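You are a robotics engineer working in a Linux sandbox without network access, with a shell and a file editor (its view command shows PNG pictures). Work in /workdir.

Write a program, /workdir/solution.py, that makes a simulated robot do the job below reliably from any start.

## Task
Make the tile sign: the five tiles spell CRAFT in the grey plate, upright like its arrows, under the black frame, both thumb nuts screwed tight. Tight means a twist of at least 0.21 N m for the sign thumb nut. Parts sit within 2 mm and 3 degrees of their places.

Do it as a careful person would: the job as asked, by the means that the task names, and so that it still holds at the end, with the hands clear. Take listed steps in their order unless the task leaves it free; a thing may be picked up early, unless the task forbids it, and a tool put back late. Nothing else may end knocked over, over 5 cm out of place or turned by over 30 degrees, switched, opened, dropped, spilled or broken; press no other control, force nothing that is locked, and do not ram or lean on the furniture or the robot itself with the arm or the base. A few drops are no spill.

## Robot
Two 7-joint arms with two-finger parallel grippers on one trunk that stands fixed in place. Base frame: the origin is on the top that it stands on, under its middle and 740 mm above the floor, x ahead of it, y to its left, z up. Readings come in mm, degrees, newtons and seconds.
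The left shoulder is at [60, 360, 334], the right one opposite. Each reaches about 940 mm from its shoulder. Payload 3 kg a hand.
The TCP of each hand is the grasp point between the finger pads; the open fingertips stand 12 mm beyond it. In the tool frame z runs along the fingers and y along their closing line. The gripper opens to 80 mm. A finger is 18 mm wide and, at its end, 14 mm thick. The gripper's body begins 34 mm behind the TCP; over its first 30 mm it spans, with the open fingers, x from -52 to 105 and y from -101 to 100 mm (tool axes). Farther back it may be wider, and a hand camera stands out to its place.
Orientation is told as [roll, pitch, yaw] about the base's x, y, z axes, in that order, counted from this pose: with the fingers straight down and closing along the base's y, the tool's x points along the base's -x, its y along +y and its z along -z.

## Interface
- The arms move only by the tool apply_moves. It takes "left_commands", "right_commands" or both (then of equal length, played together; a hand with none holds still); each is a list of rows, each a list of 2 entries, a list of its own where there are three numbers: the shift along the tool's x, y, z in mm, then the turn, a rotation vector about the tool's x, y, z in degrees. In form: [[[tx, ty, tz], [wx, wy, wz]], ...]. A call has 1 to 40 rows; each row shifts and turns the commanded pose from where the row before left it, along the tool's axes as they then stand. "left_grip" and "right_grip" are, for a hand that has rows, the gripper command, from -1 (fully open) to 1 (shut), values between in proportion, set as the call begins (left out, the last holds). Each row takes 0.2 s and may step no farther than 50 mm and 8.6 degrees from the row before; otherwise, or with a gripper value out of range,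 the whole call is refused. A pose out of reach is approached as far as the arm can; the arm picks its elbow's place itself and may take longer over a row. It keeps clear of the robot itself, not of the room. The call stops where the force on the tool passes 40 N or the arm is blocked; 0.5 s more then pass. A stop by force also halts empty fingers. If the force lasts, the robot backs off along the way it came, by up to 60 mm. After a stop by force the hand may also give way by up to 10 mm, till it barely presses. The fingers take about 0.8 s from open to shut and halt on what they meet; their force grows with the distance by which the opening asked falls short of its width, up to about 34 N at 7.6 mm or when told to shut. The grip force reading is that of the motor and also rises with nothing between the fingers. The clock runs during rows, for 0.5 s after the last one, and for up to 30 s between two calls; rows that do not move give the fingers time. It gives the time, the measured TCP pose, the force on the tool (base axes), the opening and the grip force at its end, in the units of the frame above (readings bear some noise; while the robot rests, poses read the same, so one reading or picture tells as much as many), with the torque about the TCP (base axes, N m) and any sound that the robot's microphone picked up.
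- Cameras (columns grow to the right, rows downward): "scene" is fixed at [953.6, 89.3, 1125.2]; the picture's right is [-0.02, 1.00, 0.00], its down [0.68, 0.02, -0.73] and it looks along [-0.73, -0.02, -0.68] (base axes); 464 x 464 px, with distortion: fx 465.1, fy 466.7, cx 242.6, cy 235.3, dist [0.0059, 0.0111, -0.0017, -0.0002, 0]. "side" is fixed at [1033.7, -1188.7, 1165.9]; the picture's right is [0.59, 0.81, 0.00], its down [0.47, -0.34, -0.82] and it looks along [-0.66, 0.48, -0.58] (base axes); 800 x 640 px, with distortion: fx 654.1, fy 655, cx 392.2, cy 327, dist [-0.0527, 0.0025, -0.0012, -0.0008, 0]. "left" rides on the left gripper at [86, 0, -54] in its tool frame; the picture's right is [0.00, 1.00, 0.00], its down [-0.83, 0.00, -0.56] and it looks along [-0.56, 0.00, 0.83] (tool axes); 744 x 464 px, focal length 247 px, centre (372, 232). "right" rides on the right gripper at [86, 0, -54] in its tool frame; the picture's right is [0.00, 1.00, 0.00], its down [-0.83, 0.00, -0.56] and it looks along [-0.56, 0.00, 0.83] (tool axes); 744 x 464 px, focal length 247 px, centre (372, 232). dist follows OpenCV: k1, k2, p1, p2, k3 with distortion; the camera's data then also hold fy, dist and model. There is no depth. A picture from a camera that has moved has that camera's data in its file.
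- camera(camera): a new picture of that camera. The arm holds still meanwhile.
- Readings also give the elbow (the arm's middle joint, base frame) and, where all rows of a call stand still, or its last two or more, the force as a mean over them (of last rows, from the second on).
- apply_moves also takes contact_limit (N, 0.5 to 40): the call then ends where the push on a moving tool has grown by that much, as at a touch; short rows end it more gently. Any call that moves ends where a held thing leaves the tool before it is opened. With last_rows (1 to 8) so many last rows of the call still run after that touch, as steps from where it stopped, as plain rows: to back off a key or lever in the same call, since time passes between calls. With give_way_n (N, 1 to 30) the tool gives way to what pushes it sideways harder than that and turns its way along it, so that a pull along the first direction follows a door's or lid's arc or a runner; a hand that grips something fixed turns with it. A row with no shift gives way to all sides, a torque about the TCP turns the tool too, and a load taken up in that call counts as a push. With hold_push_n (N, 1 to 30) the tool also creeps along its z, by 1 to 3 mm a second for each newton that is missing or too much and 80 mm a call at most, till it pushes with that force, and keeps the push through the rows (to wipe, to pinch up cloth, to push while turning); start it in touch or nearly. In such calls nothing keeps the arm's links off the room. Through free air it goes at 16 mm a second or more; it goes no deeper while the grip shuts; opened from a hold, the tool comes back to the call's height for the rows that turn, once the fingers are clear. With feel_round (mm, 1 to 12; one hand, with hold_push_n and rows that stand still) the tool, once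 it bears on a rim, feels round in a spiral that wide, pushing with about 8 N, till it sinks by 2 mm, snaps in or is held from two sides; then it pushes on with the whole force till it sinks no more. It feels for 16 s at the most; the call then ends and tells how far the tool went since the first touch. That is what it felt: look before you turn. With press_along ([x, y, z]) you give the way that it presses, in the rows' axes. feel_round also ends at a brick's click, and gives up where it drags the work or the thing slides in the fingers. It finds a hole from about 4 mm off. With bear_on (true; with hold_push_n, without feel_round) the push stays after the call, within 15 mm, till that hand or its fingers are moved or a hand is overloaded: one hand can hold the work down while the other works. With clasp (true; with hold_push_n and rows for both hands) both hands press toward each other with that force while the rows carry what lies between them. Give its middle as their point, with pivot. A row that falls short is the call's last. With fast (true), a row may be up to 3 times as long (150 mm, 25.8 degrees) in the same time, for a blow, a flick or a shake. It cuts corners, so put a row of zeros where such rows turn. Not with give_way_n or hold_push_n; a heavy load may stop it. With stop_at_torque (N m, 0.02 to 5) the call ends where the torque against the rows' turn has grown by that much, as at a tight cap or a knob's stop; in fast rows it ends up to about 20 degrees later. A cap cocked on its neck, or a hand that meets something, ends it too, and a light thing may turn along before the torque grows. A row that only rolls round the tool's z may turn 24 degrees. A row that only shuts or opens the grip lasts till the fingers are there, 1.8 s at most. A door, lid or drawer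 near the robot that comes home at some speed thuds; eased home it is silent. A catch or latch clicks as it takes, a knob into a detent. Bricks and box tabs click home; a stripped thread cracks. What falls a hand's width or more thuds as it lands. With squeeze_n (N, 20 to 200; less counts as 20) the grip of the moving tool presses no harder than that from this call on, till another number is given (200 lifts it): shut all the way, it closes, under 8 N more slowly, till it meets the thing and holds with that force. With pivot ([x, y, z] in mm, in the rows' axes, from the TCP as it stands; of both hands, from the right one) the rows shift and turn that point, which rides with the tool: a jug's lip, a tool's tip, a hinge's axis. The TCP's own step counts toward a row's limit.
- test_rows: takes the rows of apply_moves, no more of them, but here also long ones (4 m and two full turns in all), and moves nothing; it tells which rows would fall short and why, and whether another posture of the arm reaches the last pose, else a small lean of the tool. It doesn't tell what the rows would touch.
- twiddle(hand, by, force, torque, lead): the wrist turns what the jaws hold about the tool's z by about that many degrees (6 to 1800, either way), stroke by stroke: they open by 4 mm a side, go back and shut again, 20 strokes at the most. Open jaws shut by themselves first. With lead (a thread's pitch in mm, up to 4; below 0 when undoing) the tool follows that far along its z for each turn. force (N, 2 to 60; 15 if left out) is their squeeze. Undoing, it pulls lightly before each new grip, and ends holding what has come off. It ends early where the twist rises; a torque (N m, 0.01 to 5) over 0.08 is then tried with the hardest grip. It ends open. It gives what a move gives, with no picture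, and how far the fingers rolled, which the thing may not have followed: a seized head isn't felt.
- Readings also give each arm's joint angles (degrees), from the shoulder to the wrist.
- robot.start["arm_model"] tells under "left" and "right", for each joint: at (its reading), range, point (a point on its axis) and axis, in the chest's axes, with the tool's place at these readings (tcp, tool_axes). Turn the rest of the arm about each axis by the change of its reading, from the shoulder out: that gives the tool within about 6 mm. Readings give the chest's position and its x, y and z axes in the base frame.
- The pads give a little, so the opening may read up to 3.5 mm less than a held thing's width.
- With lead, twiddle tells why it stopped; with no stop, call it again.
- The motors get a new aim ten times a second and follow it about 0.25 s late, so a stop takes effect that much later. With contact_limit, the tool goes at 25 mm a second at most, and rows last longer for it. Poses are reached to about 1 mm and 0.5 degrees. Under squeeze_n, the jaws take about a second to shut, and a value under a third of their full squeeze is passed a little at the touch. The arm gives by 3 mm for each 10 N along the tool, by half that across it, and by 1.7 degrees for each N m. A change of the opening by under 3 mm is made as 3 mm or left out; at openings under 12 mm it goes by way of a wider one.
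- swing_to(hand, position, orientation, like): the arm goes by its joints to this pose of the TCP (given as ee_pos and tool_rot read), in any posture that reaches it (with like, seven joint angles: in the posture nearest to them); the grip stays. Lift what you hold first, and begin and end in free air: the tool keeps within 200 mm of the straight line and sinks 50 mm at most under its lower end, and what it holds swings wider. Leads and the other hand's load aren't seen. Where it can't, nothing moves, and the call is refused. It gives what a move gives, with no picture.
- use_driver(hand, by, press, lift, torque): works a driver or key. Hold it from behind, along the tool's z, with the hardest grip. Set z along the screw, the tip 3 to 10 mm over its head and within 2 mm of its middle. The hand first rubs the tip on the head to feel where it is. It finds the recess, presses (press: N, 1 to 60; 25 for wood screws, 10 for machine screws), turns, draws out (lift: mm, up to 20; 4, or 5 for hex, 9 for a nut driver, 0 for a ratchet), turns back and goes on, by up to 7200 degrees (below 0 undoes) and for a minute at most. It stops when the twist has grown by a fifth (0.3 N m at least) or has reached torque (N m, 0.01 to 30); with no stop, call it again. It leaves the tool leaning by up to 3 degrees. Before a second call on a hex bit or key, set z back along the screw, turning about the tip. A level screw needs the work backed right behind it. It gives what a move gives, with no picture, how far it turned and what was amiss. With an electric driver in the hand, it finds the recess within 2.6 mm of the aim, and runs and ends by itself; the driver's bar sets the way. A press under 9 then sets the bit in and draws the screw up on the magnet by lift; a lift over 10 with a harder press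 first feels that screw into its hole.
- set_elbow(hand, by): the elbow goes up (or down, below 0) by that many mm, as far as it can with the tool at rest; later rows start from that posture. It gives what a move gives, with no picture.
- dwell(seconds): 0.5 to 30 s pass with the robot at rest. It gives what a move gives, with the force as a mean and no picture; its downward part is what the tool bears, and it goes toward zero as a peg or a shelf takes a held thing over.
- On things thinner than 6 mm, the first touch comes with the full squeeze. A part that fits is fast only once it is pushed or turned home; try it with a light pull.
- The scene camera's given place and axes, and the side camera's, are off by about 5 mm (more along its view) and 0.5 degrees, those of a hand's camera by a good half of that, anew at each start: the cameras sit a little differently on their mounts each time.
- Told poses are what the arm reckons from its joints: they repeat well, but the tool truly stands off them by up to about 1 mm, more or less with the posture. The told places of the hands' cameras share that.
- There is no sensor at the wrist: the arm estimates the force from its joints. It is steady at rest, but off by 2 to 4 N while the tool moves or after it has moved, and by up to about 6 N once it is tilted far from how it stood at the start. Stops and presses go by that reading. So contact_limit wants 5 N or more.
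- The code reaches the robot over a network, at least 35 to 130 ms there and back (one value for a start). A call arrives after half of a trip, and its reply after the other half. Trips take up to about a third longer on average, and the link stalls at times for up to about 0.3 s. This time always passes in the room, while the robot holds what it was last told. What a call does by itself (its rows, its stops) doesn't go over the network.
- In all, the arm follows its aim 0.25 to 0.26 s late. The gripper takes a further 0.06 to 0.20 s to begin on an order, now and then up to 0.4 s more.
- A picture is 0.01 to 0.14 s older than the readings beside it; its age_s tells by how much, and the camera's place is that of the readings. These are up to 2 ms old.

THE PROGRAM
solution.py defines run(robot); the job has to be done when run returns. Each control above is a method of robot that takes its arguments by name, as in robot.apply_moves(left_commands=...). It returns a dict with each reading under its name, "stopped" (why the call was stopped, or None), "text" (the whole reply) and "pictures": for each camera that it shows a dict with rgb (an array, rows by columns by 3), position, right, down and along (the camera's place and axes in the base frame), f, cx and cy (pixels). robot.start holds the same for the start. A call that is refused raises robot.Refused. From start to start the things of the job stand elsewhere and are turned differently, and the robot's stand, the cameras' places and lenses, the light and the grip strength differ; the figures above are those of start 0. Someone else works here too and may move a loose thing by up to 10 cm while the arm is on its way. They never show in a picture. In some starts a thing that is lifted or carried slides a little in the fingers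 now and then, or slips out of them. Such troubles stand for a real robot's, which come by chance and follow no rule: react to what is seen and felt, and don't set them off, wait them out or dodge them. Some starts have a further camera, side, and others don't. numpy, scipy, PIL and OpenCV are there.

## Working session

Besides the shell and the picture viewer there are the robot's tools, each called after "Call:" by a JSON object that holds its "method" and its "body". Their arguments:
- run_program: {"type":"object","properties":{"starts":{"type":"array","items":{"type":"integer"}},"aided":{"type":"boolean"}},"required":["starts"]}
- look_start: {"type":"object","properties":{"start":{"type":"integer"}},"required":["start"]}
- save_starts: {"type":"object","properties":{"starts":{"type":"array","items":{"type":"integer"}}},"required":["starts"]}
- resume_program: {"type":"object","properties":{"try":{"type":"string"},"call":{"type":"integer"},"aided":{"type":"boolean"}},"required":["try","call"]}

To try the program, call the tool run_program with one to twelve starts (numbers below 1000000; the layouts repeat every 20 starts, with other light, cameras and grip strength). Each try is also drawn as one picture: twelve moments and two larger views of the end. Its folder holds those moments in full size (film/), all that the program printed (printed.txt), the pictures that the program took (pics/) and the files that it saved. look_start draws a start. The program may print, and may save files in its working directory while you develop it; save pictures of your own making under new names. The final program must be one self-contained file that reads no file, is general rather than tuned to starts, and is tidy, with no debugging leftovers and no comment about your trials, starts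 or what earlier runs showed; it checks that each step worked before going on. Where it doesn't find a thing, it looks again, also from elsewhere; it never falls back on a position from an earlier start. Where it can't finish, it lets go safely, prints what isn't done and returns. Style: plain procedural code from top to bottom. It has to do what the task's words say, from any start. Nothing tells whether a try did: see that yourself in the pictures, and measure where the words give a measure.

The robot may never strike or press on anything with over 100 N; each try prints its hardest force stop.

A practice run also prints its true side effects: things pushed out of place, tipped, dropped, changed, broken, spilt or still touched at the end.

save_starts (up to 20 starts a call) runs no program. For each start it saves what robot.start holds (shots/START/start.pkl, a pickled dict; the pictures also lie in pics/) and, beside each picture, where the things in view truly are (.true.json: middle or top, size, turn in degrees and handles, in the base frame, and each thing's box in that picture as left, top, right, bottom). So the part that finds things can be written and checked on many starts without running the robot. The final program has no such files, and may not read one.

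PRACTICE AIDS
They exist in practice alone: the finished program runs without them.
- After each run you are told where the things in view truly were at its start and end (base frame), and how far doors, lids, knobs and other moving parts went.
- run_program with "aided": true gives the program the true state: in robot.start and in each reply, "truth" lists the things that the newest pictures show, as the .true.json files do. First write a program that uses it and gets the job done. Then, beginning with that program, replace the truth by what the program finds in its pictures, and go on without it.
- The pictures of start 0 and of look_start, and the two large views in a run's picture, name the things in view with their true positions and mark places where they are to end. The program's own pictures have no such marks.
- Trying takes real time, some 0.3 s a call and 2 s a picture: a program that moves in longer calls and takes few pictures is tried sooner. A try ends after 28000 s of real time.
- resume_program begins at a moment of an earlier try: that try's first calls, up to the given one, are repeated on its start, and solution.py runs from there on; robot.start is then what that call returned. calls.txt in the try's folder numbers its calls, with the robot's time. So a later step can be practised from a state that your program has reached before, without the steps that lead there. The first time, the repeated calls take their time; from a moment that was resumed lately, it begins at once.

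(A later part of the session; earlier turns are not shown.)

```bash
cd /workdir && cat p2.py p3.py
```

```text
# ---------------------------------------------------------------- the arms

HANDS = ("left", "right")
SIDE = {"left": 1, "right": -1}
SHOULDER = {"left": np.array([60.0, 360.0, 334.0]), "right": np.array([60.0, -360.0, 334.0])}
MIRROR = {"left": np.array([-1, 1, -1, 1, -1, 1, -1]), "right": np.ones(7)}
JOINT_LOW = np.array([-164.0, -99.0, -164.0, 6.0, -164.0, -33.0, -209.0])
JOINT_HIGH = np.array([164.0, 99.0, 164.0, 174.0, 164.0, 179.0, 119.0])
UPPER_ARM, FOREARM, WRIST = np.array([82.5, 0, 316.0]), np.array([-82.5, 0, 384.0]), np.array([-88.0, 0, 207.0])
DOWN = np.diag([-1.0, 1.0, -1.0])
STILL = [[0.0, 0.0, 0.0], [0.0, 0.0, 0.0]]
FINGERTIP, CAMERA = 12.0, (86.0, 0.0, -54.0)
CARRY_HEIGHT, SWING_HEIGHT = 66.0, 135.0


def pointing_down(position, yaw):
    return pose_of(position, turn("z", yaw) @ DOWN)


def heading(tool):
    """The yaw of a tool that points down."""
    return np.degrees(np.arctan2(-tool[0, 1], tool[1, 1]))


def from_shoulder(hand, pose):
    return np.linalg.norm(pose[:2, 3] - SHOULDER[hand][:2])


def tool_at(hand, joints):
    joints = joints * MIRROR[hand]
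    arm = turn("ZYZ", joints[:3])
    forearm = arm @ turn("y", joints[3])
    wrist = forearm @ turn("ZY", joints[4:6])
    return pose_of(SHOULDER[hand] + arm @ UPPER_ARM + forearm @ FOREARM + wrist @ WRIST, wrist @ turn("z", joints[6]))


def folded(joints):
    """Whether the wrist is doubled back, as it has to be close to the arm's own foot."""
    return abs(joints[4]) > 90


def lifted(tool, z=CARRY_HEIGHT):
    return at_height(tool, max(tool[2, 3], z))


def easiest_posture(hand, tool):
    """Solves the arm for each angle of its last joint. Returns how awkward the best posture is, and its angles."""
    mirror = MIRROR[hand]
    last = np.arange(JOINT_LOW[6] + 8, JOINT_HIGH[6] - 8, 1.5) * mirror[6]
    wrist = tool[:3, :3] @ turn("z", -last)
    span = (tool[:3, 3] - SHOULDER[hand]) @ wrist - WRIST
    upper, fore = np.linalg.norm(UPPER_ARM), np.linalg.norm(FOREARM)
    bend = ((span ** 2).sum(1) - upper ** 2 - fore ** 2) / (2 * upper * fore)
    fourth = np.degrees(np.arccos(np.clip(bend, -1, 1)) + np.arccos(UPPER_ARM @ FOREARM / upper / fore))
    reach = turn("y", -fourth) @ UPPER_ARM + FOREARM
    slant = reach[:, 2] / np.hypot(span[:, 0], span[:, 2])
    best = (np.inf, None)
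    for branch in (1, -1):
        sixth = np.degrees(np.arctan2(-span[:, 0], span[:, 2]) + branch * np.arccos(np.clip(slant, -1, 1)))
        across = np.einsum("nij,nj->ni", turn("y", sixth), span)
        fifth = np.degrees(np.arctan2(0, reach[:, 0]) - np.arctan2(across[:, 1], across[:, 0]))
        arm = wrist @ turn("y", -sixth) @ turn("z", -fifth) @ turn("y", -fourth)
        for flip in (1, -1):
            joints = np.column_stack([np.degrees(np.arctan2(flip * arm[:, 1, 2], flip * arm[:, 0, 2])),
                                      np.degrees(flip * np.arccos(np.clip(arm[:, 2, 2], -1, 1))),
                                      np.degrees(np.arctan2(flip * arm[:, 2, 1], -flip * arm[:, 2, 0])),
                                      fourth, (fifth + 180) % 360 - 180, (sixth + 180) % 360 - 180, last]) * mirror
            margin = np.minimum(joints - JOINT_LOW, JOINT_HIGH - joints) - (0, 0, 0, 2.5, 0, 0, 6)
            cost = ((3 / np.maximum(margin, 0.1)).sum(1) + np.abs(joints[:, 4]) / 60
                    + (np.abs(joints[:, 0]) + np.abs(joints[:, 2])) / 120 + (326 - (arm @ UPPER_ARM)[:, 2]) / 200
                    + np.maximum(62 - fourth, 0) / 6)
            sideways = (np.abs(np.abs(joints[:, 4]) - 85) < 32) & (tool[2, 2] < -0.2)
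            cost[(np.abs(bend) > 1) | (np.abs(slant) > 1) | (margin.min(1) < 1.5) | (fourth < 46) | sideways] = np.inf
            if cost.min() < best[0]:
                best = (cost.min(), joints[np.argmin(cost)])
    return best


def effort(hand, tool):
    """How awkward it is to work at this pose; infinite where the arm cannot."""
    if from_shoulder(hand, tool @ pose_of((0, 0, -100))) < 212:
        return np.inf
    rim = carry(tool, [(105, 0, -50), (-52, 0, -50)] + [(x, y, -50) for x, y in rectangle(26, 100)])
    room = min(np.linalg.norm(rim[:, :2] - SHOULDER[side][:2], axis=1).min() for side in HANDS)
    return max(easiest_posture(hand, tool)[0], easiest_posture(hand, lifted(tool))[0]) + np.clip(112 - room, 0, 30)


def act(job, control, **arguments):
    reply = getattr(job["robot"], control)(**arguments)
    if "left_ee_pos" in reply:
        job["now"] = reply
    return reply


def tool_pose(job, hand):
    return pose_of(job["now"][hand + "_ee_pos"], turn("xyz", job["now"][hand + "_tool_rot"]) @ DOWN)


def opening(job, hand):
    return job["now"][hand + "_gripper_width"]


def posture(job, hand):
    return np.array(job["now"][hand + "_joint angles"])


def rows_along(start, path, step=40.0, twist=8.0):
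    rows = []
    for goal in path:
        shift = goal[:3, 3] - start[:3, 3]
        spin = Rotation.from_matrix(start[:3, :3].T @ goal[:3, :3]).as_rotvec(degrees=True)
        count = int(np.ceil(max(np.linalg.norm(shift) / step, np.linalg.norm(spin) / twist, 1e-6)))
        for k in range(count):
            axes = start[:3, :3] @ Rotation.from_rotvec(spin * k / count, degrees=True).as_matrix()
            rows.append([(shift @ axes / count).tolist(), (spin / count).tolist()])
        start = goal
    return rows


def follow(job, hand, path, step=40.0, **options):
    """Moves the tool straight through these poses. Returns why it was stopped, or None."""
    start = job["aim"][hand]
    rows = rows_along(start, path, step)
    job["parked"].discard(hand)
    job["aim"][hand] = path[-1]
    for first in range(0, len(rows), 40):
        stopped = act(job, "apply_moves", **{hand + "_commands": rows[first:first + 40]}, **options)["stopped"]
        tool = tool_pose(job, hand)
        if stopped:
            upright = len(path) == 1 and apart(start, path[0]) < 3 and apart(tool, path[0]) < 3
            job["aim"][hand] = at_height(path[0], tool[2, 3]) if upright else tool
            return stopped
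    if np.linalg.norm(tool[:3, 3] - path[-1][:3, 3]) > 6 or angle_between(tool, path[-1]) > 4:
        job["aim"][hand] = tool
        return "fell short"
    return None


def within_reach(job, hand, path):
    rows = rows_along(job["aim"][hand], path, 50.0, 20.0)
    return "fall short" not in act(job, "test_rows", **{hand + "_commands": rows[:40]})["text"]


def some_posture_reaches(job, hand, goal):
    rows = rows_along(job["aim"][hand], [goal], 2000.0, 200.0)
    return "no clear posture" not in act(job, "test_rows", **{hand + "_commands": rows})["text"]


def set_fingers(job, hand, width, **options):
    grip = float(np.clip(1 - width / 40, -1, 1))
    act(job, "apply_moves", **{hand + "_commands": [STILL], hand + "_grip": grip}, **options)


def clear_above(hand, tool, joints):
    """The nearest pose from which the arm can swing in a posture of this kind: high enough and off both feet."""
    outward, off_other = (np.append(tool[:2, 3] - SHOULDER[side][:2], 0) / from_shoulder(side, tool)
                          for side in (hand, other(hand)))
    tool = lifted(tool, SWING_HEIGHT)
    while from_shoulder(other(hand), tool) < 280:
        tool = shifted(tool, 10 * off_other - 5 * outward)
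    for pose in (shifted(tool, distance * outward) for distance in range(0, 170, 10)):
        there = easiest_posture(hand, pose)[1]
        if there is not None and folded(there) == folded(joints) and there[3] < 168 and there[5] > -28:
            return pose
    return tool


def go_by_joints(job, hand, goal, joints):
    """Swings to a pose in about this posture. Of a way that the robot refuses, a part is taken first."""
    part = 1.0
    for _ in range(14):
        like = posture(job, hand) + part * (joints - posture(job, hand))
        pose = goal if part == 1 else lifted(tool_at(hand, like), SWING_HEIGHT)
        angles = Rotation.from_matrix(pose[:3, :3] @ DOWN).as_euler("xyz", degrees=True)
        try:
            stopped = act(job, "swing_to", hand=hand, position=pose[:3, 3].tolist(), orientation=angles.tolist(),
                          like=like.tolist())["stopped"]
        except job["robot"].Refused:
            part /= 2
            continue
        if stopped or part == 1:
            return not stopped
        part = 1.0
    return False


def swing(job, hand, goal):
    """Rises, and goes by the joints to a pose in free air. Tells whether it arrived."""
    start, joints = job["aim"][hand], easiest_posture(hand, goal)[1]
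    if joints is None:
        return False
    if start[2, 3] < SWING_HEIGHT - 5:
        follow(job, hand, [lifted(start), clear_above(hand, start, posture(job, hand))])
        if tool_pose(job, hand)[2, 3] < SWING_HEIGHT - 35 or job["held"][hand] and not holding(job, hand):
            return False
    job["parked"].discard(hand)
    arrived = go_by_joints(job, hand, goal, joints) and np.linalg.norm(tool_pose(job, hand)[:3, 3] - goal[:3, 3]) < 6
    job["aim"][hand] = goal if arrived else tool_pose(job, hand)
    return arrived


def park(job, hand):
    """Holds an arm high over its own side, where the other one can pass under it."""
    if hand not in job["parked"] and swing(job, hand, pointing_down((430, 390 * SIDE[hand], 540), 0)):
        job["parked"].add(hand)


def other(hand):
    return HANDS[hand == "left"]


def low_path(job, hand, goal):
    """The straight way to the goal just over the work, turning the way that the last joint allows."""
    start = job["aim"][hand]
    bearing = [np.degrees(np.arctan2(*(pose[1::-1, 3] - SHOULDER[hand][1::-1]))) for pose in (start, goal)]
    spins = (heading(goal) - heading(start) + 180) % 360 - 180 + np.array([-360, 0, 360])
    last_joint = posture(job, hand)[6] + SIDE[hand] * (spins - bearing[1] + bearing[0])
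    spin = spins[np.argmin(np.abs(last_joint - (JOINT_LOW[6] + JOINT_HIGH[6]) / 2))]
    first, last = lifted(start), lifted(goal)
    between = [pose_of(first[:3, 3] + part * (last[:3, 3] - first[:3, 3]), turn("z", part * spin) @ first[:3, :3])
               for part in (0, 1 / 3, 2 / 3)]
    return between + [last, goal]


def travel(job, hand, goal):
    """Brings the tool to a pose over the work. A load is carried low where the arm's posture allows."""
    start, load, joints = job["aim"][hand], job["held"][hand], easiest_posture(hand, lifted(goal))[1]
    if joints is None:
        return False
    path = low_path(job, hand, goal)
    near = np.linalg.norm(goal[:3, 3] - start[:3, 3]) < 130 and angle_between(start, goal) < 60
    roomy = min(from_shoulder(hand, pose) for pose in path) > 295
    alike = folded(joints) == folded(posture(job, hand))
    if (load == "frame" or alike and (near or load and roomy)) and within_reach(job, hand, path):
        return follow(job, hand, path, 30.0) is None
    above, path = clear_above(hand, goal, joints), [lifted(goal), goal]
    if load == "frame" or not swing(job, hand, above):
        return False
    return np.allclose(above, goal) or within_reach(job, hand, path) and follow(job, hand, path) is None


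def viewpoints(hand, tool):
    """This pose, then others for when glare hides a thing or it is out of view: turned, and higher up."""
    yield tool
    turned = [pose_of(tool[:3, 3], turn("z", spin) @ tool[:3, :3]) for spin in (50, -50)]
    for pose in sorted(turned, key=lambda pose: effort(hand, pose)):
        if effort(hand, pose) < 10:
            yield pose
            break
    yield clear_above(hand, lifted(tool, 210), np.zeros(7))


def line_up(job, hand, goal, spin_leeway=0.5):
    """Brings the tool closely to a pose. Its joints stick near their aim, so it comes in afresh each time,
    aiming off by what it missed."""
    aim = goal
    for _ in range(5):
        follow(job, hand, [pose_of(aim[:3, 3] + (0, 0, 4), turn("z", 1.5) @ aim[:3, :3])], 15.0)
        follow(job, hand, [aim], 2.0)
        tool = tool_pose(job, hand)
        spin = (heading(goal) - heading(tool) + 180) % 360 - 180
        if apart(tool, goal) < 0.5 and abs(spin) < spin_leeway:
            break
        aim = pose_of(aim[:3, 3] + np.clip(goal[:3, 3] - tool[:3, 3], -1, 1) * (0.5, 0.5, 0),
                      turn("z", 0.7 * np.clip(spin, -0.5, 0.5)) @ aim[:3, :3])


def sink(job, hand, z, force=6):
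    """Lowers the tool to this height or until it touches. Returns how far it stayed above."""
    follow(job, hand, [at_height(job["aim"][hand], z)], 2.0, contact_limit=force)
    return tool_pose(job, hand)[2, 3] - z


# ---------------------------------------------------------------- finding things

LOOKOUTS = [(460, 300, 300, 180), (460, 30, 300, 180), (400, 280, 300, 0), (400, 120, 280, 90), (420, 330, 280, -90),
            (400, 0, 300, 0), (380, 380, 200, 160)]
TABLE_MIDDLE, TABLE_RADIUS, TABLE_CELL = np.array([400.0, 0.0, 0.0]), 500.0, 5.0


def solid(name):
    if name in NUTS:
        return np.array([(x, y, z) for x, y in circle(NUT_RADIUS + 0.5)[::4] for z in (0, -NUT_DISC - 2)])
    if name in ("plate", "frame"):
        return block(176, 42.5, PLATE_TOP if name == "plate" else FRAME_THICK)
    return block(TILE_HALF, TILE_HALF, TILE_THICK)


def edges_of(job, name, flipped=False):
    if name == "plate":
        return np.vstack(plate_models(job["done"]))
    return frame_edges() if name == "frame" else nut_edges(flipped) if name in NUTS else tile_edges(name, flipped)


def look(job, hand):
    picture = act(job, "camera", camera=hand)["pictures"][hand]
    return make_view(picture, tool_pose(job, hand), opening(job, hand), job["mount"][hand])


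def right_colour(name, flipped, pose, view):
    """Whether a thing's top has its colour; a flipped tile has to be plain all over."""
    plain = flipped and name in HUES
    if name in NUTS:
        spots, hue, leeway, vivid = circle(9.0), 46, 20, 0.2
    elif name in HUES:
        spots = np.vstack([outline(rectangle(half, half), 4.0)[:, :2] for half in (range(2, 23, 4) if plain else [22])])
        hue, leeway, vivid = HUES[name], 28, 0.15
    elif name == "frame":
        spots = outline(rectangle(148, RAIL_MIDDLE), 10.0)[:, :2]
    else:
        return True
    pixels = project(view, carry(pose, np.column_stack([spots, np.zeros(len(spots))])))[None]
    colours = sample(view["image"], pixels)[sample(view["free"], pixels, cv2.INTER_NEAREST) > 0]
    if len(colours) < len(spots) / 2:
        return False
    if name == "frame":
        return np.mean(colours.max(1) < 0.85 * np.median(view["image"].max(2))) > 0.6
    hues, saturations, values = cv2.cvtColor(colours[None] / 255, cv2.COLOR_RGB2HSV)[0].T
    alike = (np.abs((hues - hue + 180) % 360 - 180) < leeway) & (saturations > vivid)
    if plain:
        return np.mean(alike & (saturations > 0.7 * np.median(saturations)) & (values > 0.7 * np.median(values))) > 0.93
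    return np.mean(alike) > 0.45


def leaning(tilts, directions, yaws):
    return [turn("z", way) @ turn("y", tilt) @ turn("z", yaw - way)
            for tilt in tilts for way in np.arange(0, 360, 360 / directions) for yaw in yaws]


def guesses(job, name, flipped, view, centre, radius):
    """Batches of rough poses of a thing near centre, the cheap and likely ones first."""
    edges = edges_of(job, name, flipped)
    cell = float(np.clip(np.linalg.norm(camera_of(view)[0] - centre) / 170, 1.2, 2.0))
    if name in NUTS:
        for spot in brass_spots(view, centre, radius, 5):
            yield (sightings(view, edges, [np.eye(3)], spot, 16, cell * 0.6, 2)
                   + sightings(view, edges, leaning((25, 45, 65), 12, [0]), spot, 16, cell * 0.6, 3))
    elif name in HUES:
        edges = edges if flipped else np.vstack([edges, outline(rectangle(TILE_HALF, TILE_HALF), 3.3)])
        period = 90 if flipped else 360
        yield sightings(view, edges, leaning([0], 1, range(0, period, 10)), centre, radius, cell, 8 if flipped else 4)
        if radius < 200:
            yield sightings(view, edges, leaning((20, 40), 8, range(0, period, 12)), centre, radius, cell, 4)
    elif name == "plate":
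        yaws = yaw_of(job["where"][name]) + np.arange(-60, 61, 2) if name in job["where"] else range(0, 360, 2)
        yield sightings(view, edges, leaning([0], 1, yaws), centre, radius, 3, 5)
    else:
        level = sightings(view, edges, leaning([0], 1, range(0, 180, 2)), centre, radius, 3, 5)
        yield level
        for pose in level[:3]:
            turns = [turn("ZYX", (yaw_of(pose) + yaw, pitch, roll)) for yaw in range(-10, 11, 2)
                     for pitch in (-6, -3, 0, 3, 6) for roll in range(-24, 25, 6)]
            yield sightings(view, edges, turns, pose[:3, 3], 30, 3, 2)


def refine(job, name, pose, views, flipped=False):
    """The pose that fits the views best near the given one, and how well it does; level unless it clearly leans."""
    if name == "plate":
        calibrated = np.any(views[0]["mount"])
        pose = at_height(pose, PLATE_TOP) if calibrated else pose
        slack = (6, 6, 0.15, 0.05, 0.05, 3) if calibrated else (6, 6, 4, 0.2, 0.2, 3)
        fits = [fit(edges, pose, views, slack, (7, 4, 2, 1.5, 1.5)) for edges in plate_models(job["done"])]
        return max(((pose, share * min(count / 24, 1) - 0.1 * rank) for rank, (pose, _, share, count) in enumerate(fits)),
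                   key=lambda pair: pair[1])
    edges, spin = edges_of(job, name, flipped), 0.01 if name in NUTS else 6
    reaches = (8, 6, 4, 3, 2, 1.5, 1.5) if name == "frame" else (4, 3, 2, 1.5, 1.5)
    flat, _, flat_share, flat_count = fit(edges, levelled(pose), views, (6, 6, 6, 0, 0, spin), reaches)
    start = flat if tilt_of(pose) < 1 else pose
    tilted, _, share, count = fit(edges, start, views, (6, 6, 6, 8, 8, spin), reaches)
    if tilt_of(tilted) < (1.5 if name == "frame" else 4) or flat_share > share - 0.04 and tilt_of(tilted) < 14:
        tilted, share, count = flat, flat_share, flat_count
    return tilted, share * (count >= (14 if name in NUTS else 22))


def plausible(job, name, pose, view):
    """Whether a thing can lie so: on the table, its top in sight and not inside another."""
    sight = camera_of(view)[0] - pose[:3, 3]
    twin = job["where"].get(NUTS[name == NUTS[0]] if name in NUTS else "plate" if name == "frame" else None)
    return (-5 < pose[2, 3] < 62 and sight @ pose[:3, 2] > 0.25 * np.linalg.norm(sight)
            and (twin is None or apart(twin, pose) > 22 or name == "frame" and pose[2, 3] > twin[2, 3] + 8))


def spot(job, name, view, centre, radius, leniency=0.0):
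    """Where a thing is in this view, within radius of centre, or None. Of two poses that look alike, the flatter.
    Notes whether a tile or nut lies flipped, allowing for the faint edges of a nut's boss. The origin of a flipped
    thing is the middle of the broad face that is up."""
    found = []
    for flipped in (False, True):
        if flipped and (name in ("plate", "frame") or name in HUES and found):
            break
        enough = (0.56 if name == "frame" else 0.8 if name in HUES and not flipped else 0.72) - leniency
        for batch in guesses(job, name, flipped, view, np.array(centre, float), radius):
            for guess in batch:
                pose, share = refine(job, name, guess, [view], flipped)
                if share > enough and plausible(job, name, pose, view) and right_colour(name, flipped, pose, view):
                    found.append((share - tilt_of(pose) / 500 + 0.15 * flipped, pose, flipped))
            if any(share > (1 + enough) / 2 for share, _, _ in found):
                break
    if not found:
        return None
    _, pose, job["flipped"][name] = max(found, key=lambda entry: entry[0])
    return pose


def note_bare_table(job, view):
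    _, colours, free = from_above(view, TABLE_MIDDLE, TABLE_RADIUS, TABLE_CELL)
    greenness = np.log((colours[..., 1] + 12) / (colours[..., 0] + 12))
    bare = greenness > np.percentile(greenness[free > 0], 75) - 0.18
    job["bare"] += np.where(bare, 1, -2) * (free > 0)


def survey(job, names):
    """Looks over the table from one lookout after another, beginning at a new one each time, until these things
    are found. On a second round a poorer likeness will do, since a close look always follows."""
    for name in names:
        job["where"].pop(name, None)
    lookouts = np.roll(LOOKOUTS, -next(job["surveys"]), 0)
    for leniency, (x, y, z, yaw), hand in itertools.product((0, 0.12), lookouts, HANDS):
        missing = [name for name in names if name not in job["where"]]
        if not missing:
            break
        post = pointing_down((x, y * SIDE[hand], z), yaw * SIDE[hand])
        if y < 300 or apart(job["aim"][other(hand)], post) < 480:
            park(job, other(hand))
        if not swing(job, hand, post):
            continue
        view = look(job, hand)
        note_bare_table(job, view)
        for name in missing:
            pose = spot(job, name, view, (390, post[1, 3], PLATE_TOP if name == "plate" else 22), 300, leniency)
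            if pose is not None:
                job["where"][name] = pose
    return all(name in job["where"] for name in names)


def calibrate(job, hand):
    """Finds how the hand's camera sits on its mount, from views of the plate all round."""
    park(job, other(hand))
    plate, views, poses = job["where"]["plate"], [], []
    away = -SIDE[hand] * np.sign(plate[1, 0])
    rounds = [[pointing_down((*carry(plate, (away * along, 0, 0))[:2], SWING_HEIGHT), yaw_of(plate) + spin + offset)
               for along, spin in ((0, 90), (70, 0), (70, -90), (0, 180))] for offset in (0, 22, -22, 45)]
    for post in min(rounds, key=lambda posts: sum(min(effort(hand, post), 20) for post in posts)):
        if swing(job, hand, post):
            view = look(job, hand)
            pose = spot(job, "plate", view, plate[:3, 3], 40)
            if pose is not None:
                views.append(view)
                poses.append(pose)
    if len(views) < 3:
        return False
    terms = np.vstack([np.hstack([np.eye(3)[:, :2], -view["told"][1].T]) for view in views])
    seen = np.concatenate([pose[:3, 3] - (0, 0, PLATE_TOP) for pose in poses])
    x, y, *shift = np.linalg.lstsq(terms, seen, rcond=None)[0]
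    views = [dict(view, mount=view["mount"] + (*shift, 0, 0, 0)) for view in views]
    plate = pose_of((x, y, PLATE_TOP), levelled(poses[0])[:3, :3])
    fits = [fit(plate_models(job["done"])[0], plate @ pose_of((pockets * PITCH, 0, 0)), views, (3, 3, 0, 0, 0, 2),
                mount_slack=(3, 3, 3, 0.3, 0.3, 0.3)) for pockets in (0, -1, 1)]
    plate, mount, share, _ = max(fits, key=lambda result: result[2])
    if share < 0.8:
        return False
    job["mount"][hand], job["where"]["plate"] = mount, plate
    return True
```

```bash
cd /workdir && cat p4.py
```

```text
# ---------------------------------------------------------------- picking up

MEETING = (480.0, 0.0, 220.0)


def width_of(name):
    return 2 * NUT_RADIUS if name in NUTS else RAIL_WIDTH if name == "frame" else 2 * TILE_HALF


def grasps(name, pose):
    """The ways to hold a thing: the tool's pose in the thing's frame, and whether it can be fitted held so."""
    if name == "frame":
        return [(pointing_down((0, rail, FINGERTIP - depth), yaw), True)
                for rail in (-RAIL_MIDDLE, RAIL_MIDDLE) for yaw in (0, 180) for depth in (10.0, 4.8)]
    if name in HUES:
        depth, yaws = 8.5, [(yaw, yaw % 180 == 0) for yaw in range(0, 360, 90)]
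    elif tilt_of(pose) < 12:
        depth, yaws = 9.0, [(yaw - yaw_of(pose), True) for yaw in range(0, 360, 30)]
    else:
        uphill = np.degrees(np.arctan2(pose[2, 1], pose[2, 0]))
        depth, yaws = 7.0, [(uphill + half + skew, skew == 0) for half in (0, 180) for skew in range(-40, 41, 8)]
    ways = []
    for yaw, square in yaws:
        grasp = pointing_down((0, 0, 0), yaw)
        tool = pose @ grasp
        lean = np.degrees(np.arctan2(tool[2, 0], -tool[2, 2]))
        for kept in {float(np.clip(lean, -most / 3, most)) for most in (30, 18, 6)}:
            bent = grasp @ pose_of(axes=turn("y", kept - lean))
            bent = pose_of((0, 0, -depth), bent[:3, :3]) @ pose_of((0, 0, -FINGERTIP))
            ways.append((bent, square and abs(lean - kept) < 3))
    return ways


def crowding(job, name, tool):
    """How many mm the open hand at this pose lacks to be clear of the other things."""
    inner = width_of(name) / 2
    points = carry(tool, [(x, side * y, FINGERTIP) for x in (-9, 0, 9) for side in (-1, 1)
                          for y in np.linspace(inner + 1, inner + 20, 4)]
                   + [(x, y, -34) for x in np.linspace(-52, 105, 6) for y in np.linspace(-100, 100, 9)])
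    lack = max(16 - points[24:, 2].min(), -0.5 - points[:24, 2].min(), 0)
    for neighbour, pose in job["where"].items():
        if neighbour != name and neighbour not in job["held"].values():
            local, extent = carry(np.linalg.inv(pose), points), solid(neighbour).max(0)
            gap = (np.linalg.norm(local[:, :2], axis=1) - extent[0] if neighbour in NUTS
                   else (np.abs(local[:, :2]) - extent[:2]).max(1))
            lack = max(lack, np.minimum(3 - gap, 1 - local[:, 2]).max())
    return lack


def studs_free(job):
    return [end for end in (-1, 1) if end not in job["screwed"].values()]


def over_stud(job, hand, end):
    """The best tool pose for setting a nut on this stud, and its effort."""
    plate = job["where"]["plate"]
    position = (*stud_tip(job, end)[:2, 3], NUT_VIEW_HEIGHT)
    tools = [pointing_down(position, yaw_of(plate) + spin) for spin in (60, 120, -60, -120)]
    return min(((effort(hand, tool), tool) for tool in tools), key=lambda pair: pair[0])


def place_of(job, name, pose=None):
    """Where a tile or the frame belongs; the frame the way round that is nearer to pose."""
    plate = job["where"]["plate"]
    if name in HUES:
        return plate @ pocket(name)
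    return plate @ pose_of((0, 0, TILE_THICK + FRAME_THICK), turn("z", 180 * (pose[:3, 0] @ plate[:3, 0] < 0)))


def effort_to_fit(job, hand, name, pose, grasp):
    if name in NUTS:
        return min(over_stud(job, hand, end)[0] for end in studs_free(job))
    tool = place_of(job, name, pose) @ grasp
    cost = effort(hand, tool)
    if name == "frame" and np.isfinite(cost + effort(hand, pose @ grasp)):
        cost += 100 * (np.ptp([easiest_posture(hand, end)[1][6] for end in (tool, pose @ grasp)]) > 150)
    return cost


def choose_grasp(job, name):
    """The easiest hand and grasp that the robot can reach, and whether the thing can go straight to its place."""
    pose, options = job["where"][name], []
    for hand in HANDS:
        for grasp, fits in grasps(name, pose):
            tool = pose @ grasp
            onward = effort_to_fit(job, hand, name, pose, grasp) if fits else np.inf
            repeats = sum(2 + 6 * (angle_between(tool, old) < 20) for who, old in job["tried"]
                          if who == hand and apart(tool, old) < 25)
            cost = (effort(hand, tool) + min(onward, 14) + 4 * crowding(job, name, tool) + repeats
                    + 0.3 * (hand in job["parked"]) + 0.2 * (tilt_between(grasp) + grasp[2, 3]) + 8 * abs(tool[2, 1]))
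            if np.isfinite(cost):
                options.append((cost + 1.5 * folded(easiest_posture(hand, tool)[1]), hand, grasp, onward < 14))
    for _, hand, grasp, direct in sorted(options, key=lambda option: option[0]):
        park(job, other(hand))
        if np.isfinite(effort(hand, near_view(pose @ grasp))) and some_posture_reaches(job, hand, pose @ grasp):
            return hand, grasp, direct
    return None


def tilt_between(grasp):
    """How far a grasp leans from square to the thing's top."""
    return 180 - tilt_of(grasp)


def near_view(tool):
    """From where the hand takes a close look at what it is to grasp."""
    return shifted(tool, -tool[:3, 2] * max(CARRY_HEIGHT - tool[2, 3], 30) / max(-tool[2, 2], 0.5))


def across(hand, pose):
    """From where the hand sees all of the plate or the frame."""
    return min((pointing_down((*pose[:2, 3], SWING_HEIGHT), yaw_of(pose) + spin) for spin in (90, -90)),
               key=lambda tool: effort(hand, tool))


def facing_view(hand, pose, tool):
    """This tool pose if its camera faces the top of a thing, or else one that does."""
    def facing(post):
        sight = carry(post, CAMERA) - pose[:3, 3]
        return sight @ pose[:3, 2] / np.linalg.norm(sight)

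    if facing(tool) > 0.5:
        return tool
    posts = [clear_above(hand, pointing_down(pose[:3, 3], yaw), np.zeros(7)) for yaw in range(0, 360, 45)]
    return min(posts, key=lambda post: effort(hand, post) - 20 * facing(post))


def look_closely(job, hand, name):
    """Finds a thing again from where the hand is, or from nearby. Forgets its place if it is not found."""
    old = job["where"].pop(name)
    for post in viewpoints(hand, job["aim"][hand]):
        if post is job["aim"][hand] or travel(job, hand, post):
            view = look(job, hand)
            for radius in (25, 140):
                pose = spot(job, name, view, old[:3, 3], radius)
                if pose is not None:
                    job["where"][name] = pose
                    return pose
    return None


def matching(job, name, pose, old):
    """The same pose of a symmetric thing, turned to be like the old one."""
    period = 2 if name in NUTS else 180 if name == "frame" else 90 if job["flipped"][name] else 360
    return min((pose @ pose_of(axes=turn("z", spin)) for spin in range(0, 360, period)),
               key=lambda new: angle_between(new, old))


def holding(job, hand):
    name = job["held"][hand]
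    return name is not None and abs(opening(job, hand) - width_of(name)) < 4.5


def let_go(job, hand):
    """Notes where the held thing is or has fallen, opens the fingers a little and draws the hand back."""
    pose = held_pose(job, hand)
    job["where"][job["held"][hand]] = pose if holding(job, hand) else at_height(levelled(pose), 18)
    job["held"][hand] = None
    set_fingers(job, hand, opening(job, hand) + 12)
    follow(job, hand, [near_view(job["aim"][hand])], 20.0)


def pick_up(job, name):
    """One attempt to grasp a thing. Returns the hand and whether it can go straight to its place, or None."""
    choice = choose_grasp(job, name)
    if choice is None:
        del job["where"][name]
        return None
    hand, grasp, direct = choice
    old = job["where"][name]
    job["tried"].append((hand, old @ grasp))
    set_fingers(job, hand, width_of(name) + 13)
    post = across(hand, old) if name == "frame" else facing_view(hand, old, near_view(old @ grasp))
    pose = look_closely(job, hand, name) if travel(job, hand, post) else None
    if pose is None:
        return None
    pose = matching(job, name, pose, old)
    tool = pose @ grasp
    if apart(pose, old) > 14 or angle_between(pose, old) > 9:
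        job["tried"].pop()
        return None
    if not travel(job, hand, near_view(tool)) or not within_reach(job, hand, [tool]):
        return None
    stopped = follow(job, hand, [tool @ pose_of((0, 0, -14))], 15.0)
    stopped = stopped or follow(job, hand, [tool], 4.0, contact_limit=7)
    if stopped and np.linalg.norm(tool_pose(job, hand)[:3, 3] - tool[:3, 3]) > 0.45 * (FINGERTIP - grasp[2, 3]):
        follow(job, hand, [near_view(tool)], 20.0)
        return None
    set_fingers(job, hand, 0)
    middle = carry(np.linalg.inv(tool_pose(job, hand)), pose[:3, 3])
    middle[1] = np.linalg.inv(grasp)[1, 3]
    job["held"][hand], job["grasp"][hand] = name, np.linalg.inv(pose_of(middle, grasp[:3, :3].T))
    if not holding(job, hand):
        let_go(job, hand)
        return None
    return hand, direct


def held_pose(job, hand):
    return tool_pose(job, hand) @ np.linalg.inv(job["grasp"][hand])


def see_in_hand(job, hand, view):
    """Measures how a tile or nut lies in the fingers, between which it can only slide and tip."""
    name, expected, axes = job["held"][hand], held_pose(job, hand), view["tool"][:3, :3]
    edges = edges_of(job, name)

    def fitted(guess, tip):
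        return fit(edges, guess, [view], (4, 1, 3, 0.2, tip, 0.2), (6, 4, 2, 1.5, 1.5), axes=axes)

    pose, _, share, count = fitted(expected, 5)
    least = 12 if name in NUTS else 22
    if share < 0.85 or count < least:
        turns = [axes @ turn("y", pitch) @ axes.T @ expected[:3, :3] for pitch in range(-45, 46, 6)]
        fits = [fitted(guess, 5) for slid in (0, 6)
                for guess in sightings(view, edges, turns, expected[:3, 3] + slid * axes[:, 2], 30, 1.0, 3)]
        pose, _, share, count = max(fits + [(pose, None, share, count)], key=lambda result: result[2])
    if share < 0.7 or count < least:
        return False
    if name in NUTS and angle_between(pose, expected) < 5:
        pose = fitted(pose_of(pose[:3, 3], expected[:3, :3]), 0.2)[0]
    job["grasp"][hand] = np.linalg.inv(pose) @ view["tool"]
    return True


def turn_over(job, hand):
    """Holds a flipped tile or nut out to the other hand, which takes it from the far side, with its fingers
    crosswise. Returns the hand that has it then."""
    name, taker, wide = job["held"][hand], other(hand), width_of(job["held"][hand]) + 24
    middle, offer = pointing_down(MEETING, 0), pose_of(MEETING, turn("XZ", SIDE[hand] * np.array([90, 135])))
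    if tilt_between(job["grasp"][hand]) > 5 or not swing(job, hand, middle):
        return hand
    far_face = carry(np.linalg.inv(job["grasp"][hand]), (0, 0, -TILE_THICK))
    take = offer @ pose_of(far_face + (0, 0, FINGERTIP - 8.5), DOWN @ turn("z", 90 * SIDE[hand]))
    set_fingers(job, taker, wide)
    if swing(job, hand, offer) and holding(job, hand) and swing(job, taker, take @ pose_of((0, 0, -60))):
        if follow(job, taker, [take], 5.0, contact_limit=12) is None:
            set_fingers(job, taker, 0)
        if abs(opening(job, taker) - width_of(name)) < 4.5:
            hand, taker = taker, hand
            job["held"][hand], job["held"][taker] = name, None
            job["grasp"][hand] = pointing_down((0, 0, FINGERTIP - 8.5), 0)
            job["flipped"][name] = False
        set_fingers(job, taker, wide)
        follow(job, taker, [job["aim"][taker] @ pose_of((0, 0, -70))], 15.0)
    park(job, taker)
    swing(job, hand, middle)
    return hand


# ---------------------------------------------------------------- putting down

def free_spot(job, hand, room):
    """A place on the bare table that both arms reach and that has this much room round it."""
    steps = np.arange(-TABLE_RADIUS, TABLE_RADIUS + 1, TABLE_CELL)
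    points = TABLE_MIDDLE + np.stack(np.broadcast_arrays(steps[None], steps[:, None], 0.0), -1)
    bare = (job["bare"] > 0).astype(np.uint8)
    for name, pose in job["where"].items():
        if name not in job["held"].values():
            cells = (carry(pose, solid(name))[:, :2] - points[0, 0, :2]) / TABLE_CELL
            cv2.fillConvexPoly(bare, cv2.convexHull(np.round(cells).astype(np.int32)), 0)
    clearance = cv2.distanceTransform(cv2.medianBlur(bare, 3), cv2.DIST_L2, 5) * TABLE_CELL
    reach = [np.linalg.norm(points[..., :2] - SHOULDER[side][:2], axis=2) for side in HANDS]
    cost = (20 * np.maximum(room - clearance, 0) + 0.3 * np.linalg.norm(points - job["aim"][hand][:3, 3], axis=2)
            + sum(10 * np.maximum(350 - far, 0) + 2 * np.maximum(far - 700, 0) for far in reach))
    return points.reshape(-1, 3)[np.argmin(cost)]


def set_down(job, hand):
    """Lays what the hand holds on a free part of the table, or else back where it came from."""
    name, grasp = job["held"][hand], job["grasp"][hand]
    height = FRAME_THICK if name == "frame" else TILE_THICK if name in HUES or job["flipped"][name] else NUT_HEIGHT
    position = free_spot(job, hand, 70) + (0, 0, height)
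    lean = np.clip(np.degrees(np.arctan2(grasp[2, 0], -grasp[2, 2])), -8, 25)
    tools = []
    for spin in range(0, 360, 30):
        axes = turn("z", heading(job["aim"][hand]) + spin) @ DOWN @ turn("y", lean)
        tools.append(pose_of(position - axes @ np.linalg.inv(grasp)[:3, 3], axes))
    tools.sort(key=lambda tool: effort(hand, tool) + angle_between(tool, job["aim"][hand]) / 100)
    for tool in ([] if name == "frame" else tools[:3]) + [job["where"][name] @ grasp]:
        if not holding(job, hand) or travel(job, hand, lifted(tool)):
            break
    if holding(job, hand) and apart(job["aim"][hand], tool) < 3:
        follow(job, hand, [shifted(tool, (0, 0, 16))], 15.0)
    for _ in range(3):
        before = tool_pose(job, hand)[2, 3]
        if not holding(job, hand) or sink(job, hand, tool[2, 3] - 3) < 5 or before - tool_pose(job, hand)[2, 3] < 1.5:
            break
    let_go(job, hand)


def see_plate(job, view):
    """Updates the plate's pose from a view, and tells whether it was seen. Its pockets look alike from nearby,
    so a plate that has been moved is only sought from high up."""
    old = job["where"]["plate"]
    pose, share = refine(job, "plate", old, [view])
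    if share < (0.55 if apart(pose, old) < 2 else 0.75):
        pose = spot(job, "plate", view, old[:3, 3], 150) if view["tool"][2, 3] > SWING_HEIGHT else None
    if pose is not None:
        job["where"]["plate"] = levelled(pose)
    return pose is not None


def seated(job, name, pose):
    place, play = place_of(job, name, pose), 3.0 if name == "frame" else 1.8
    return apart(pose, place) < play and angle_between(pose, place) < 2.8 and abs(pose[2, 3] - place[2, 3]) < 2.2


def sight_load(job, hand, tool):
    """Carries a tile or nut to this pose and looks at it and at the plate. Tells whether it is held well enough."""
    name, load_seen, plate_seen = job["held"][hand], False, False
    for post in viewpoints(hand, tool):
        if not travel(job, hand, post) or not holding(job, hand):
< truncated lines 316-322 >
... 1
                    and (post is tool or travel(job, hand, tool) and holding(job, hand)))
    return False


def lay_tile(job, hand):
    """Carries the held tile over its pocket, lines it up by eye and sets it in. Tells whether it came so far."""
    letter = job["held"][hand]
    for _ in range(4):
        planned = place_of(job, letter) @ job["grasp"][hand]
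        if not sight_load(job, hand, at_height(planned, CARRY_HEIGHT)):
            return False
        goal = place_of(job, letter) @ job["grasp"][hand]
        if apart(goal, planned) > 10:
            continue
        line_up(job, hand, shifted(goal, (0, 0, 12)))
        if sink(job, hand, goal[2, 3] - 0.5, 7) < 4.5 and holding(job, hand):
            let_go(job, hand)
            return True
    return False


def check_tile(job, hand, letter):
    """Tells whether the tile lies in its pocket."""
    for post in viewpoints(hand, job["aim"][hand]):
        if post is job["aim"][hand] or travel(job, hand, post):
            view = look(job, hand)
            pose = spot(job, letter, view, job["where"][letter][:3, 3], 20)
            if pose is not None:
                job["where"][letter] = pose
                if see_plate(job, hiding(view, carry(pose, solid(letter)))):
                    return seated(job, letter, pose)
    return False


def watch_plate(job, hand, holder):
    """Posts an open hand beyond the plate's end, clear of the holder's place, and has it look along the plate."""
    plate = job["where"]["plate"]
    outward = plate[:3, 0] * np.sign(plate[1, 0]) * SIDE[hand]
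    distance = 215 if holder[:3, 0] @ outward < 0 else 265
    set_fingers(job, hand, 80)
    for height in (90, 135, 180):
        posts = [pointing_down(plate[:3, 3] + distance * outward + side * plate[:3, 1] + (0, 0, height),
                               np.degrees(np.arctan2(-outward[1], -outward[0]))) for side in (0, -30, 30, -60, 60, -90, 90)]
        posts = sorted(posts, key=lambda post: effort(hand, post) + apart(post, posts[0]) / 20)
        if any(travel(job, hand, post) for post in posts[:3]) and see_plate(
                job, hiding(look(job, hand), carry(held_pose(job, other(hand)), solid("frame")))):
            return True
    return False


def see_frame_in_hand(job, hand):
    """Has the other hand measure how the frame lies in this one's fingers."""
    tool = tool_pose(job, hand)
    view = hiding(look(job, other(hand)), carry(tool, [(x, y, z) for x, y in rectangle(30, 104) for z in (-32, -120)]))
    view = hiding(view, carry(tool, [(x, y, z) for x, y in rectangle(12, 32) for z in (13, -34)]))
    expected, edges = held_pose(job, hand), frame_edges_end_on()
    fits = [fit(edges, expected @ pose_of((slide, 0, -drop), turn("y", tip)), [view], (2, 1, 0.3, 0.1, 1, 0.5),
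                (4, 2.5, 1.5, 1.5), axes=expected[:3, :3])
            for slide in (0, -3, 3) for drop in (0, 3, 6) for tip in (0, -1.5, 1.5, -3, 3)]
    pose, _, share, count = max(fits, key=lambda result: result[2] - 0.02 * angle_between(result[0], expected)
                                - 0.015 * np.linalg.norm(result[0][:3, 3] - expected[:3, 3]))
    if share < 0.5 or count < 12:
        return False
    job["grasp"][hand] = np.linalg.inv(pose) @ tool
    return True


def beside_plate(job, hand):
    """Where the hand can hold the frame level without hiding the plate."""
    plate, frame = job["where"]["plate"], levelled(held_pose(job, hand))
    tool = at_height(frame @ job["grasp"][hand], CARRY_HEIGHT)
    offset = (frame[:3, 3] - plate[:3, 3]) @ plate[:3, 1]
    return tool if abs(offset) > 110 else min((shifted(tool, (to - offset) * plate[:3, 1]) for to in (-135, 135)),
                                              key=lambda pose: effort(hand, pose))


def lay_frame(job, hand):
    """Threads the held frame on both studs while the other hand watches. Tells whether it came so far."""
    aside, clear = beside_plate(job, hand), STUD_TOP - PLATE_TOP - TILE_THICK

    def goal():
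        return place_of(job, "frame", held_pose(job, hand)) @ job["grasp"][hand]

    for along in (0, 0, 1.0, -1.0, 0, 1.8, -1.8):
        if not travel(job, hand, aside) or not holding(job, hand):
            return False
        if not watch_plate(job, other(hand), goal()):
            return False
        if not travel(job, hand, at_height(goal(), CARRY_HEIGHT)) or not holding(job, hand):
            return False
        for height, leeway in ((7, 0.5), (2.5, 0.13)):
            if not see_frame_in_hand(job, hand):
                return False
            line_up(job, hand, shifted(goal(), along * job["where"]["plate"][:3, 0] + (0, 0, clear + height)), leeway)
        if sink(job, hand, goal()[2, 3] + clear - 6) > 2.5 or not see_frame_in_hand(job, hand):
            continue
        if tilt_of(held_pose(job, hand)) > 0.9:
            continue
        sink(job, hand, max(goal()[2, 3] - 0.3, PLATE_TOP + TILE_THICK + FINGERTIP + 0.5), 8)
        let_go(job, hand)
        return True
    return False


def check_frame(job, hand, name):
    """Tells whether the frame lies flat on the tiles with the word in the middle of its window."""
    park(job, other(hand))
    word = plate_models([*WORD, name])[0]
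    for post in viewpoints(hand, across(hand, job["where"]["plate"])):
        if travel(job, hand, post):
            view = look(job, hand)
            pose = spot(job, name, view, job["where"][name][:3, 3], 25)
            plate, _, share, count = fit(word, job["where"]["plate"], [view], (6, 6, 0.3, 0, 0, 3), (7, 4, 2, 1.5, 1.5))
            if pose is not None:
                job["where"][name] = pose
                if share > 0.55 and count > 24:
                    job["where"]["plate"] = plate
                    return seated(job, name, pose)
    return False


# ---------------------------------------------------------------- the nuts

PROBES = [(0, 0), (1.2, 0), (-1.2, 0), (0.6, 1), (-0.6, -1), (-0.6, 1), (0.6, -1), (1.8, 1), (-1.8, -1), (-1.8, 1),
          (1.8, -1), (0, 2), (0, -2)]
NUT_SEATED = PLATE_TOP + TILE_THICK + FRAME_THICK + NUT_HEIGHT
NUT_VIEW_HEIGHT, NUT_OPENING, STROKE, LEAD = 78.0, 41.0, 240.0, 1.0
TIGHT, SQUEEZE = 0.21, 26.0


def stud_tip(job, end):
    return job["where"]["plate"] @ pose_of((end * STUD_AT, 0, STUD_TOP - PLATE_TOP))


def set_nut(job, hand):
    """Carries the held nut over a free stud, feels it onto the stud and lets go. Tells whether it came so far."""
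    end = min(studs_free(job), key=lambda end: over_stud(job, hand, end)[0])
    for _ in range(4):
        planned = over_stud(job, hand, end)[1]
        if not sight_load(job, hand, planned):
            return False
        goal = pose_of(stud_tip(job, end)[:3, 3] + (0, 0, NUT_HEIGHT), levelled(held_pose(job, hand))[:3, :3])
        goal = goal @ job["grasp"][hand]
        if apart(goal, planned) > 10:
            continue
        for x, y in PROBES:
            line_up(job, hand, goal @ pose_of((x, y, -3.5)))
            short = sink(job, hand, goal[2, 3] - 9, 9)
            if not holding(job, hand):
                return False
            if short < 5.5:
                let_go(job, hand)
                return True
    return False


def mid_stroke(hand, nut):
    """The tool over a nut with the arm's last joint in the middle of its range."""
    bearing = np.degrees(np.arctan2(*(nut[1::-1, 3] - SHOULDER[hand][1::-1])))
    return pointing_down((*nut[:2, 3], NUT_VIEW_HEIGHT), bearing + SIDE[hand] * (JOINT_LOW[6] + JOINT_HIGH[6]) / 2)


def turning_hand(job, name):
    """The hand that has the most room to turn this nut."""
    nut = job["where"][name]
    return min(HANDS, key=lambda hand: effort(hand, mid_stroke(hand, nut)) + 0.3 * (hand in job["parked"])
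               + max(430 - from_shoulder(hand, nut), 0) / 20)


def roll(job, hand, width, by, step=24.0, descent=0.0, **options):
    """Sets the fingers, then turns the tool about its own axis, clockwise above 0. Returns why it stopped, or None."""
    count = int(abs(by) / step) + 1
    rows = [STILL, [[0.0, 0.0, descent], [0.0, 0.0, 0.0]]] + [[[0.0, 0.0, 0.0], [0.0, 0.0, by / count]]] * count
    stopped = act(job, "apply_moves", **{hand + "_commands": rows, hand + "_grip": 1 - width / 40}, **options)["stopped"]
    goal = job["aim"][hand] @ pose_of((0, 0, descent), turn("z", by))
    job["aim"][hand] = tool_pose(job, hand) if stopped else goal
    return stopped


def roll_to(job, hand, middle, angle):
    """Turns the open hand to this angle, clockwise from the middle of its stroke."""
    return roll(job, hand, NUT_OPENING, angle - ((heading(middle) - heading(job["aim"][hand]) + 180) % 360 - 180))


def above_nut(job, hand, name):
    return apart(job["aim"][hand], job["where"][name]) < 12 and abs(job["aim"][hand][2, 3] - NUT_VIEW_HEIGHT) < 5


def see_on_stud(job, hand, name):
    """Places a nut on a stud by looking at it from two sides. Tells whether it is there."""
    nut, views = levelled(job["where"][name]), []
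    middle = mid_stroke(hand, nut)
    park(job, other(hand))
    if not above_nut(job, hand, name) and not travel(job, hand, middle):
        return False
    for angle in (75, -75):
        roll_to(job, hand, middle, angle)
        views.append(look(job, hand))
    starts = [guess for rise in (0, 3, 6) for view in views
              for guess in sightings(view, nut_edges(), [np.eye(3)], (*nut[:2, 3], NUT_SEATED + rise), 20, 0.7, 1)]
    fits = [fit(nut_edges(), start, views, (4, 4, 4, 0, 0, 0), (7, 4, 2, 1.5, 1.5)) for start in [nut] + starts]
    share, pose = max(((share * (-2.5 < pose[2, 3] - NUT_SEATED < 9), pose) for pose, _, share, _ in fits),
                      key=lambda pair: pair[0])
    if share > 0.5:
        job["where"][name] = pose
        any(see_plate(job, hiding(view, carry(pose, solid(name)))) for view in views)
    return share > 0.5


def check_nut(job, _, name):
    """Tells whether the nut is on a stud, and notes on which."""
    hand = turning_hand(job, name)
    end = min(studs_free(job), key=lambda end: apart(job["where"][name], stud_tip(job, end)))
    if see_on_stud(job, hand, name) and apart(job["where"][name], stud_tip(job, end)) < 6:
        job["screwed"][name] = end
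    else:
        look_closely(job, hand, name)
    return name in job["screwed"]


def twist_borne(job, hand):
    """Turns the nut a little further and lets go. Returns the twist that the tool sheds as it does."""
    roll(job, hand, 0, 7.5, 4.0)
    loaded = job["now"][hand + "_moment"][2]
    set_fingers(job, hand, NUT_OPENING)
    return loaded - job["now"][hand + "_moment"][2]


def screw_down(job, hand, middle):
    """Runs the nut between the fingers down, stroke by stroke, in a grip that slips before the plate would turn
    along. Squeezes harder only if it slips too soon. Tells whether the nut bears the twist asked for."""
    lowest, squeeze = NUT_SEATED + 2, SQUEEZE
    strokes = int(np.ceil((job["aim"][hand][2, 3] - lowest) / LEAD * 360 / STROKE)) + 1
    for spare in range(1 - strokes, 6):
        descent = float(np.clip(job["aim"][hand][2, 3] - lowest, 0, LEAD * STROKE / 360))
        if (roll_to(job, hand, middle, -STROKE / 2) or roll(job, hand, 0, STROKE, descent=descent, squeeze_n=squeeze)
                or abs(opening(job, hand) - 2 * NUT_RADIUS) > 4.5):
            return False
        if spare < 0 or roll_to(job, hand, middle, 0):
            continue
        most = 0.0
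        for _ in range(7):
            most = max(most, twist_borne(job, hand))
            if most > 1.15 * TIGHT:
                return True
        squeeze += 3 * (most > TIGHT / 2)
    return False


def tighten(job, name):
    """Screws down a nut that is on its stud. Tells whether it is tight and sits on the frame."""
    hand = turning_hand(job, name)
    seen = above_nut(job, hand, name)
    for _ in range(3):
        if not seen and not see_on_stud(job, hand, name):
            continue
        nut = job["where"][name]
        grip = pointing_down((*nut[:2, 3], max(nut[2, 3], NUT_SEATED) + 2), heading(job["aim"][hand]))
        line_up(job, hand, shifted(grip, (0, 0, 13)))
        tight = sink(job, hand, grip[2, 3]) < 2 and screw_down(job, hand, mid_stroke(hand, nut))
        set_fingers(job, hand, NUT_OPENING, squeeze_n=200)
        follow(job, hand, [at_height(job["aim"][hand], NUT_VIEW_HEIGHT)], 20.0)
        seen = see_on_stud(job, hand, name)
        if tight and seen and job["where"][name][2, 3] < NUT_SEATED + 2:
            return True
    return False


# ---------------------------------------------------------------- the job

def bring(job, name, fit_in, check):
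    """Brings a thing to its place, finding it anew whenever it has been moved or has slipped."""
    job["tried"].clear()
    for _ in range(20):
        if name not in job["where"] and not survey(job, [name]):
            return False
        picked = pick_up(job, name)
        if picked is None:
            continue
        hand, direct = picked
        if job["flipped"][name]:
            hand, direct = turn_over(job, hand), False
        if direct and fit_in(job, hand):
            if check(job, hand, name):
                return True
        else:
            set_down(job, hand)
            look_closely(job, hand, name)
    return False


def begin(robot):
    job = {"robot": robot, "now": robot.start, "where": {}, "done": [], "screwed": {}, "tried": [], "parked": set(),
           "flipped": dict.fromkeys(PARTS, False), "surveys": itertools.count(),
           "held": dict.fromkeys(HANDS), "grasp": {}, "mount": {hand: np.zeros(6) for hand in HANDS},
           "bare": np.zeros((int(2 * TABLE_RADIUS / TABLE_CELL) + 1,) * 2, int)}
    job["aim"] = {hand: tool_pose(job, hand) for hand in HANDS}
    return job


def get_ready(job):
    """Finds the parts and calibrates both hand cameras on the plate."""
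    survey(job, ["plate", *PARTS])
    for hand in HANDS:
        if not any(("plate" in job["where"] and not again or survey(job, ["plate"])) and calibrate(job, hand)
                   for again in range(3)):
            return False
    return True


def assemble(job):
    for name in PARTS:
        if name in job["done"]:
            continue
        if name in NUTS:
            done = bring(job, name, set_nut, check_nut) and tighten(job, name)
        elif name == "frame":
            done = bring(job, name, lay_frame, check_frame)
        else:
            done = bring(job, name, lay_tile, check_tile)
        if not done:
            return
        job["done"].append(name)


def run(robot):
    job = begin(robot)
    try:
        if get_ready(job):
            assemble(job)
    except robot.Refused as refusal:
        print("A call was refused:", refusal)
    for hand in HANDS:
        if holding(job, hand):
            set_down(job, hand)
    for hand in HANDS:
        park(job, hand)
    left = [name for name in PARTS if name not in job["done"]]
    print("Not done: " + ", ".join(left) if left else "The sign is made.")
```

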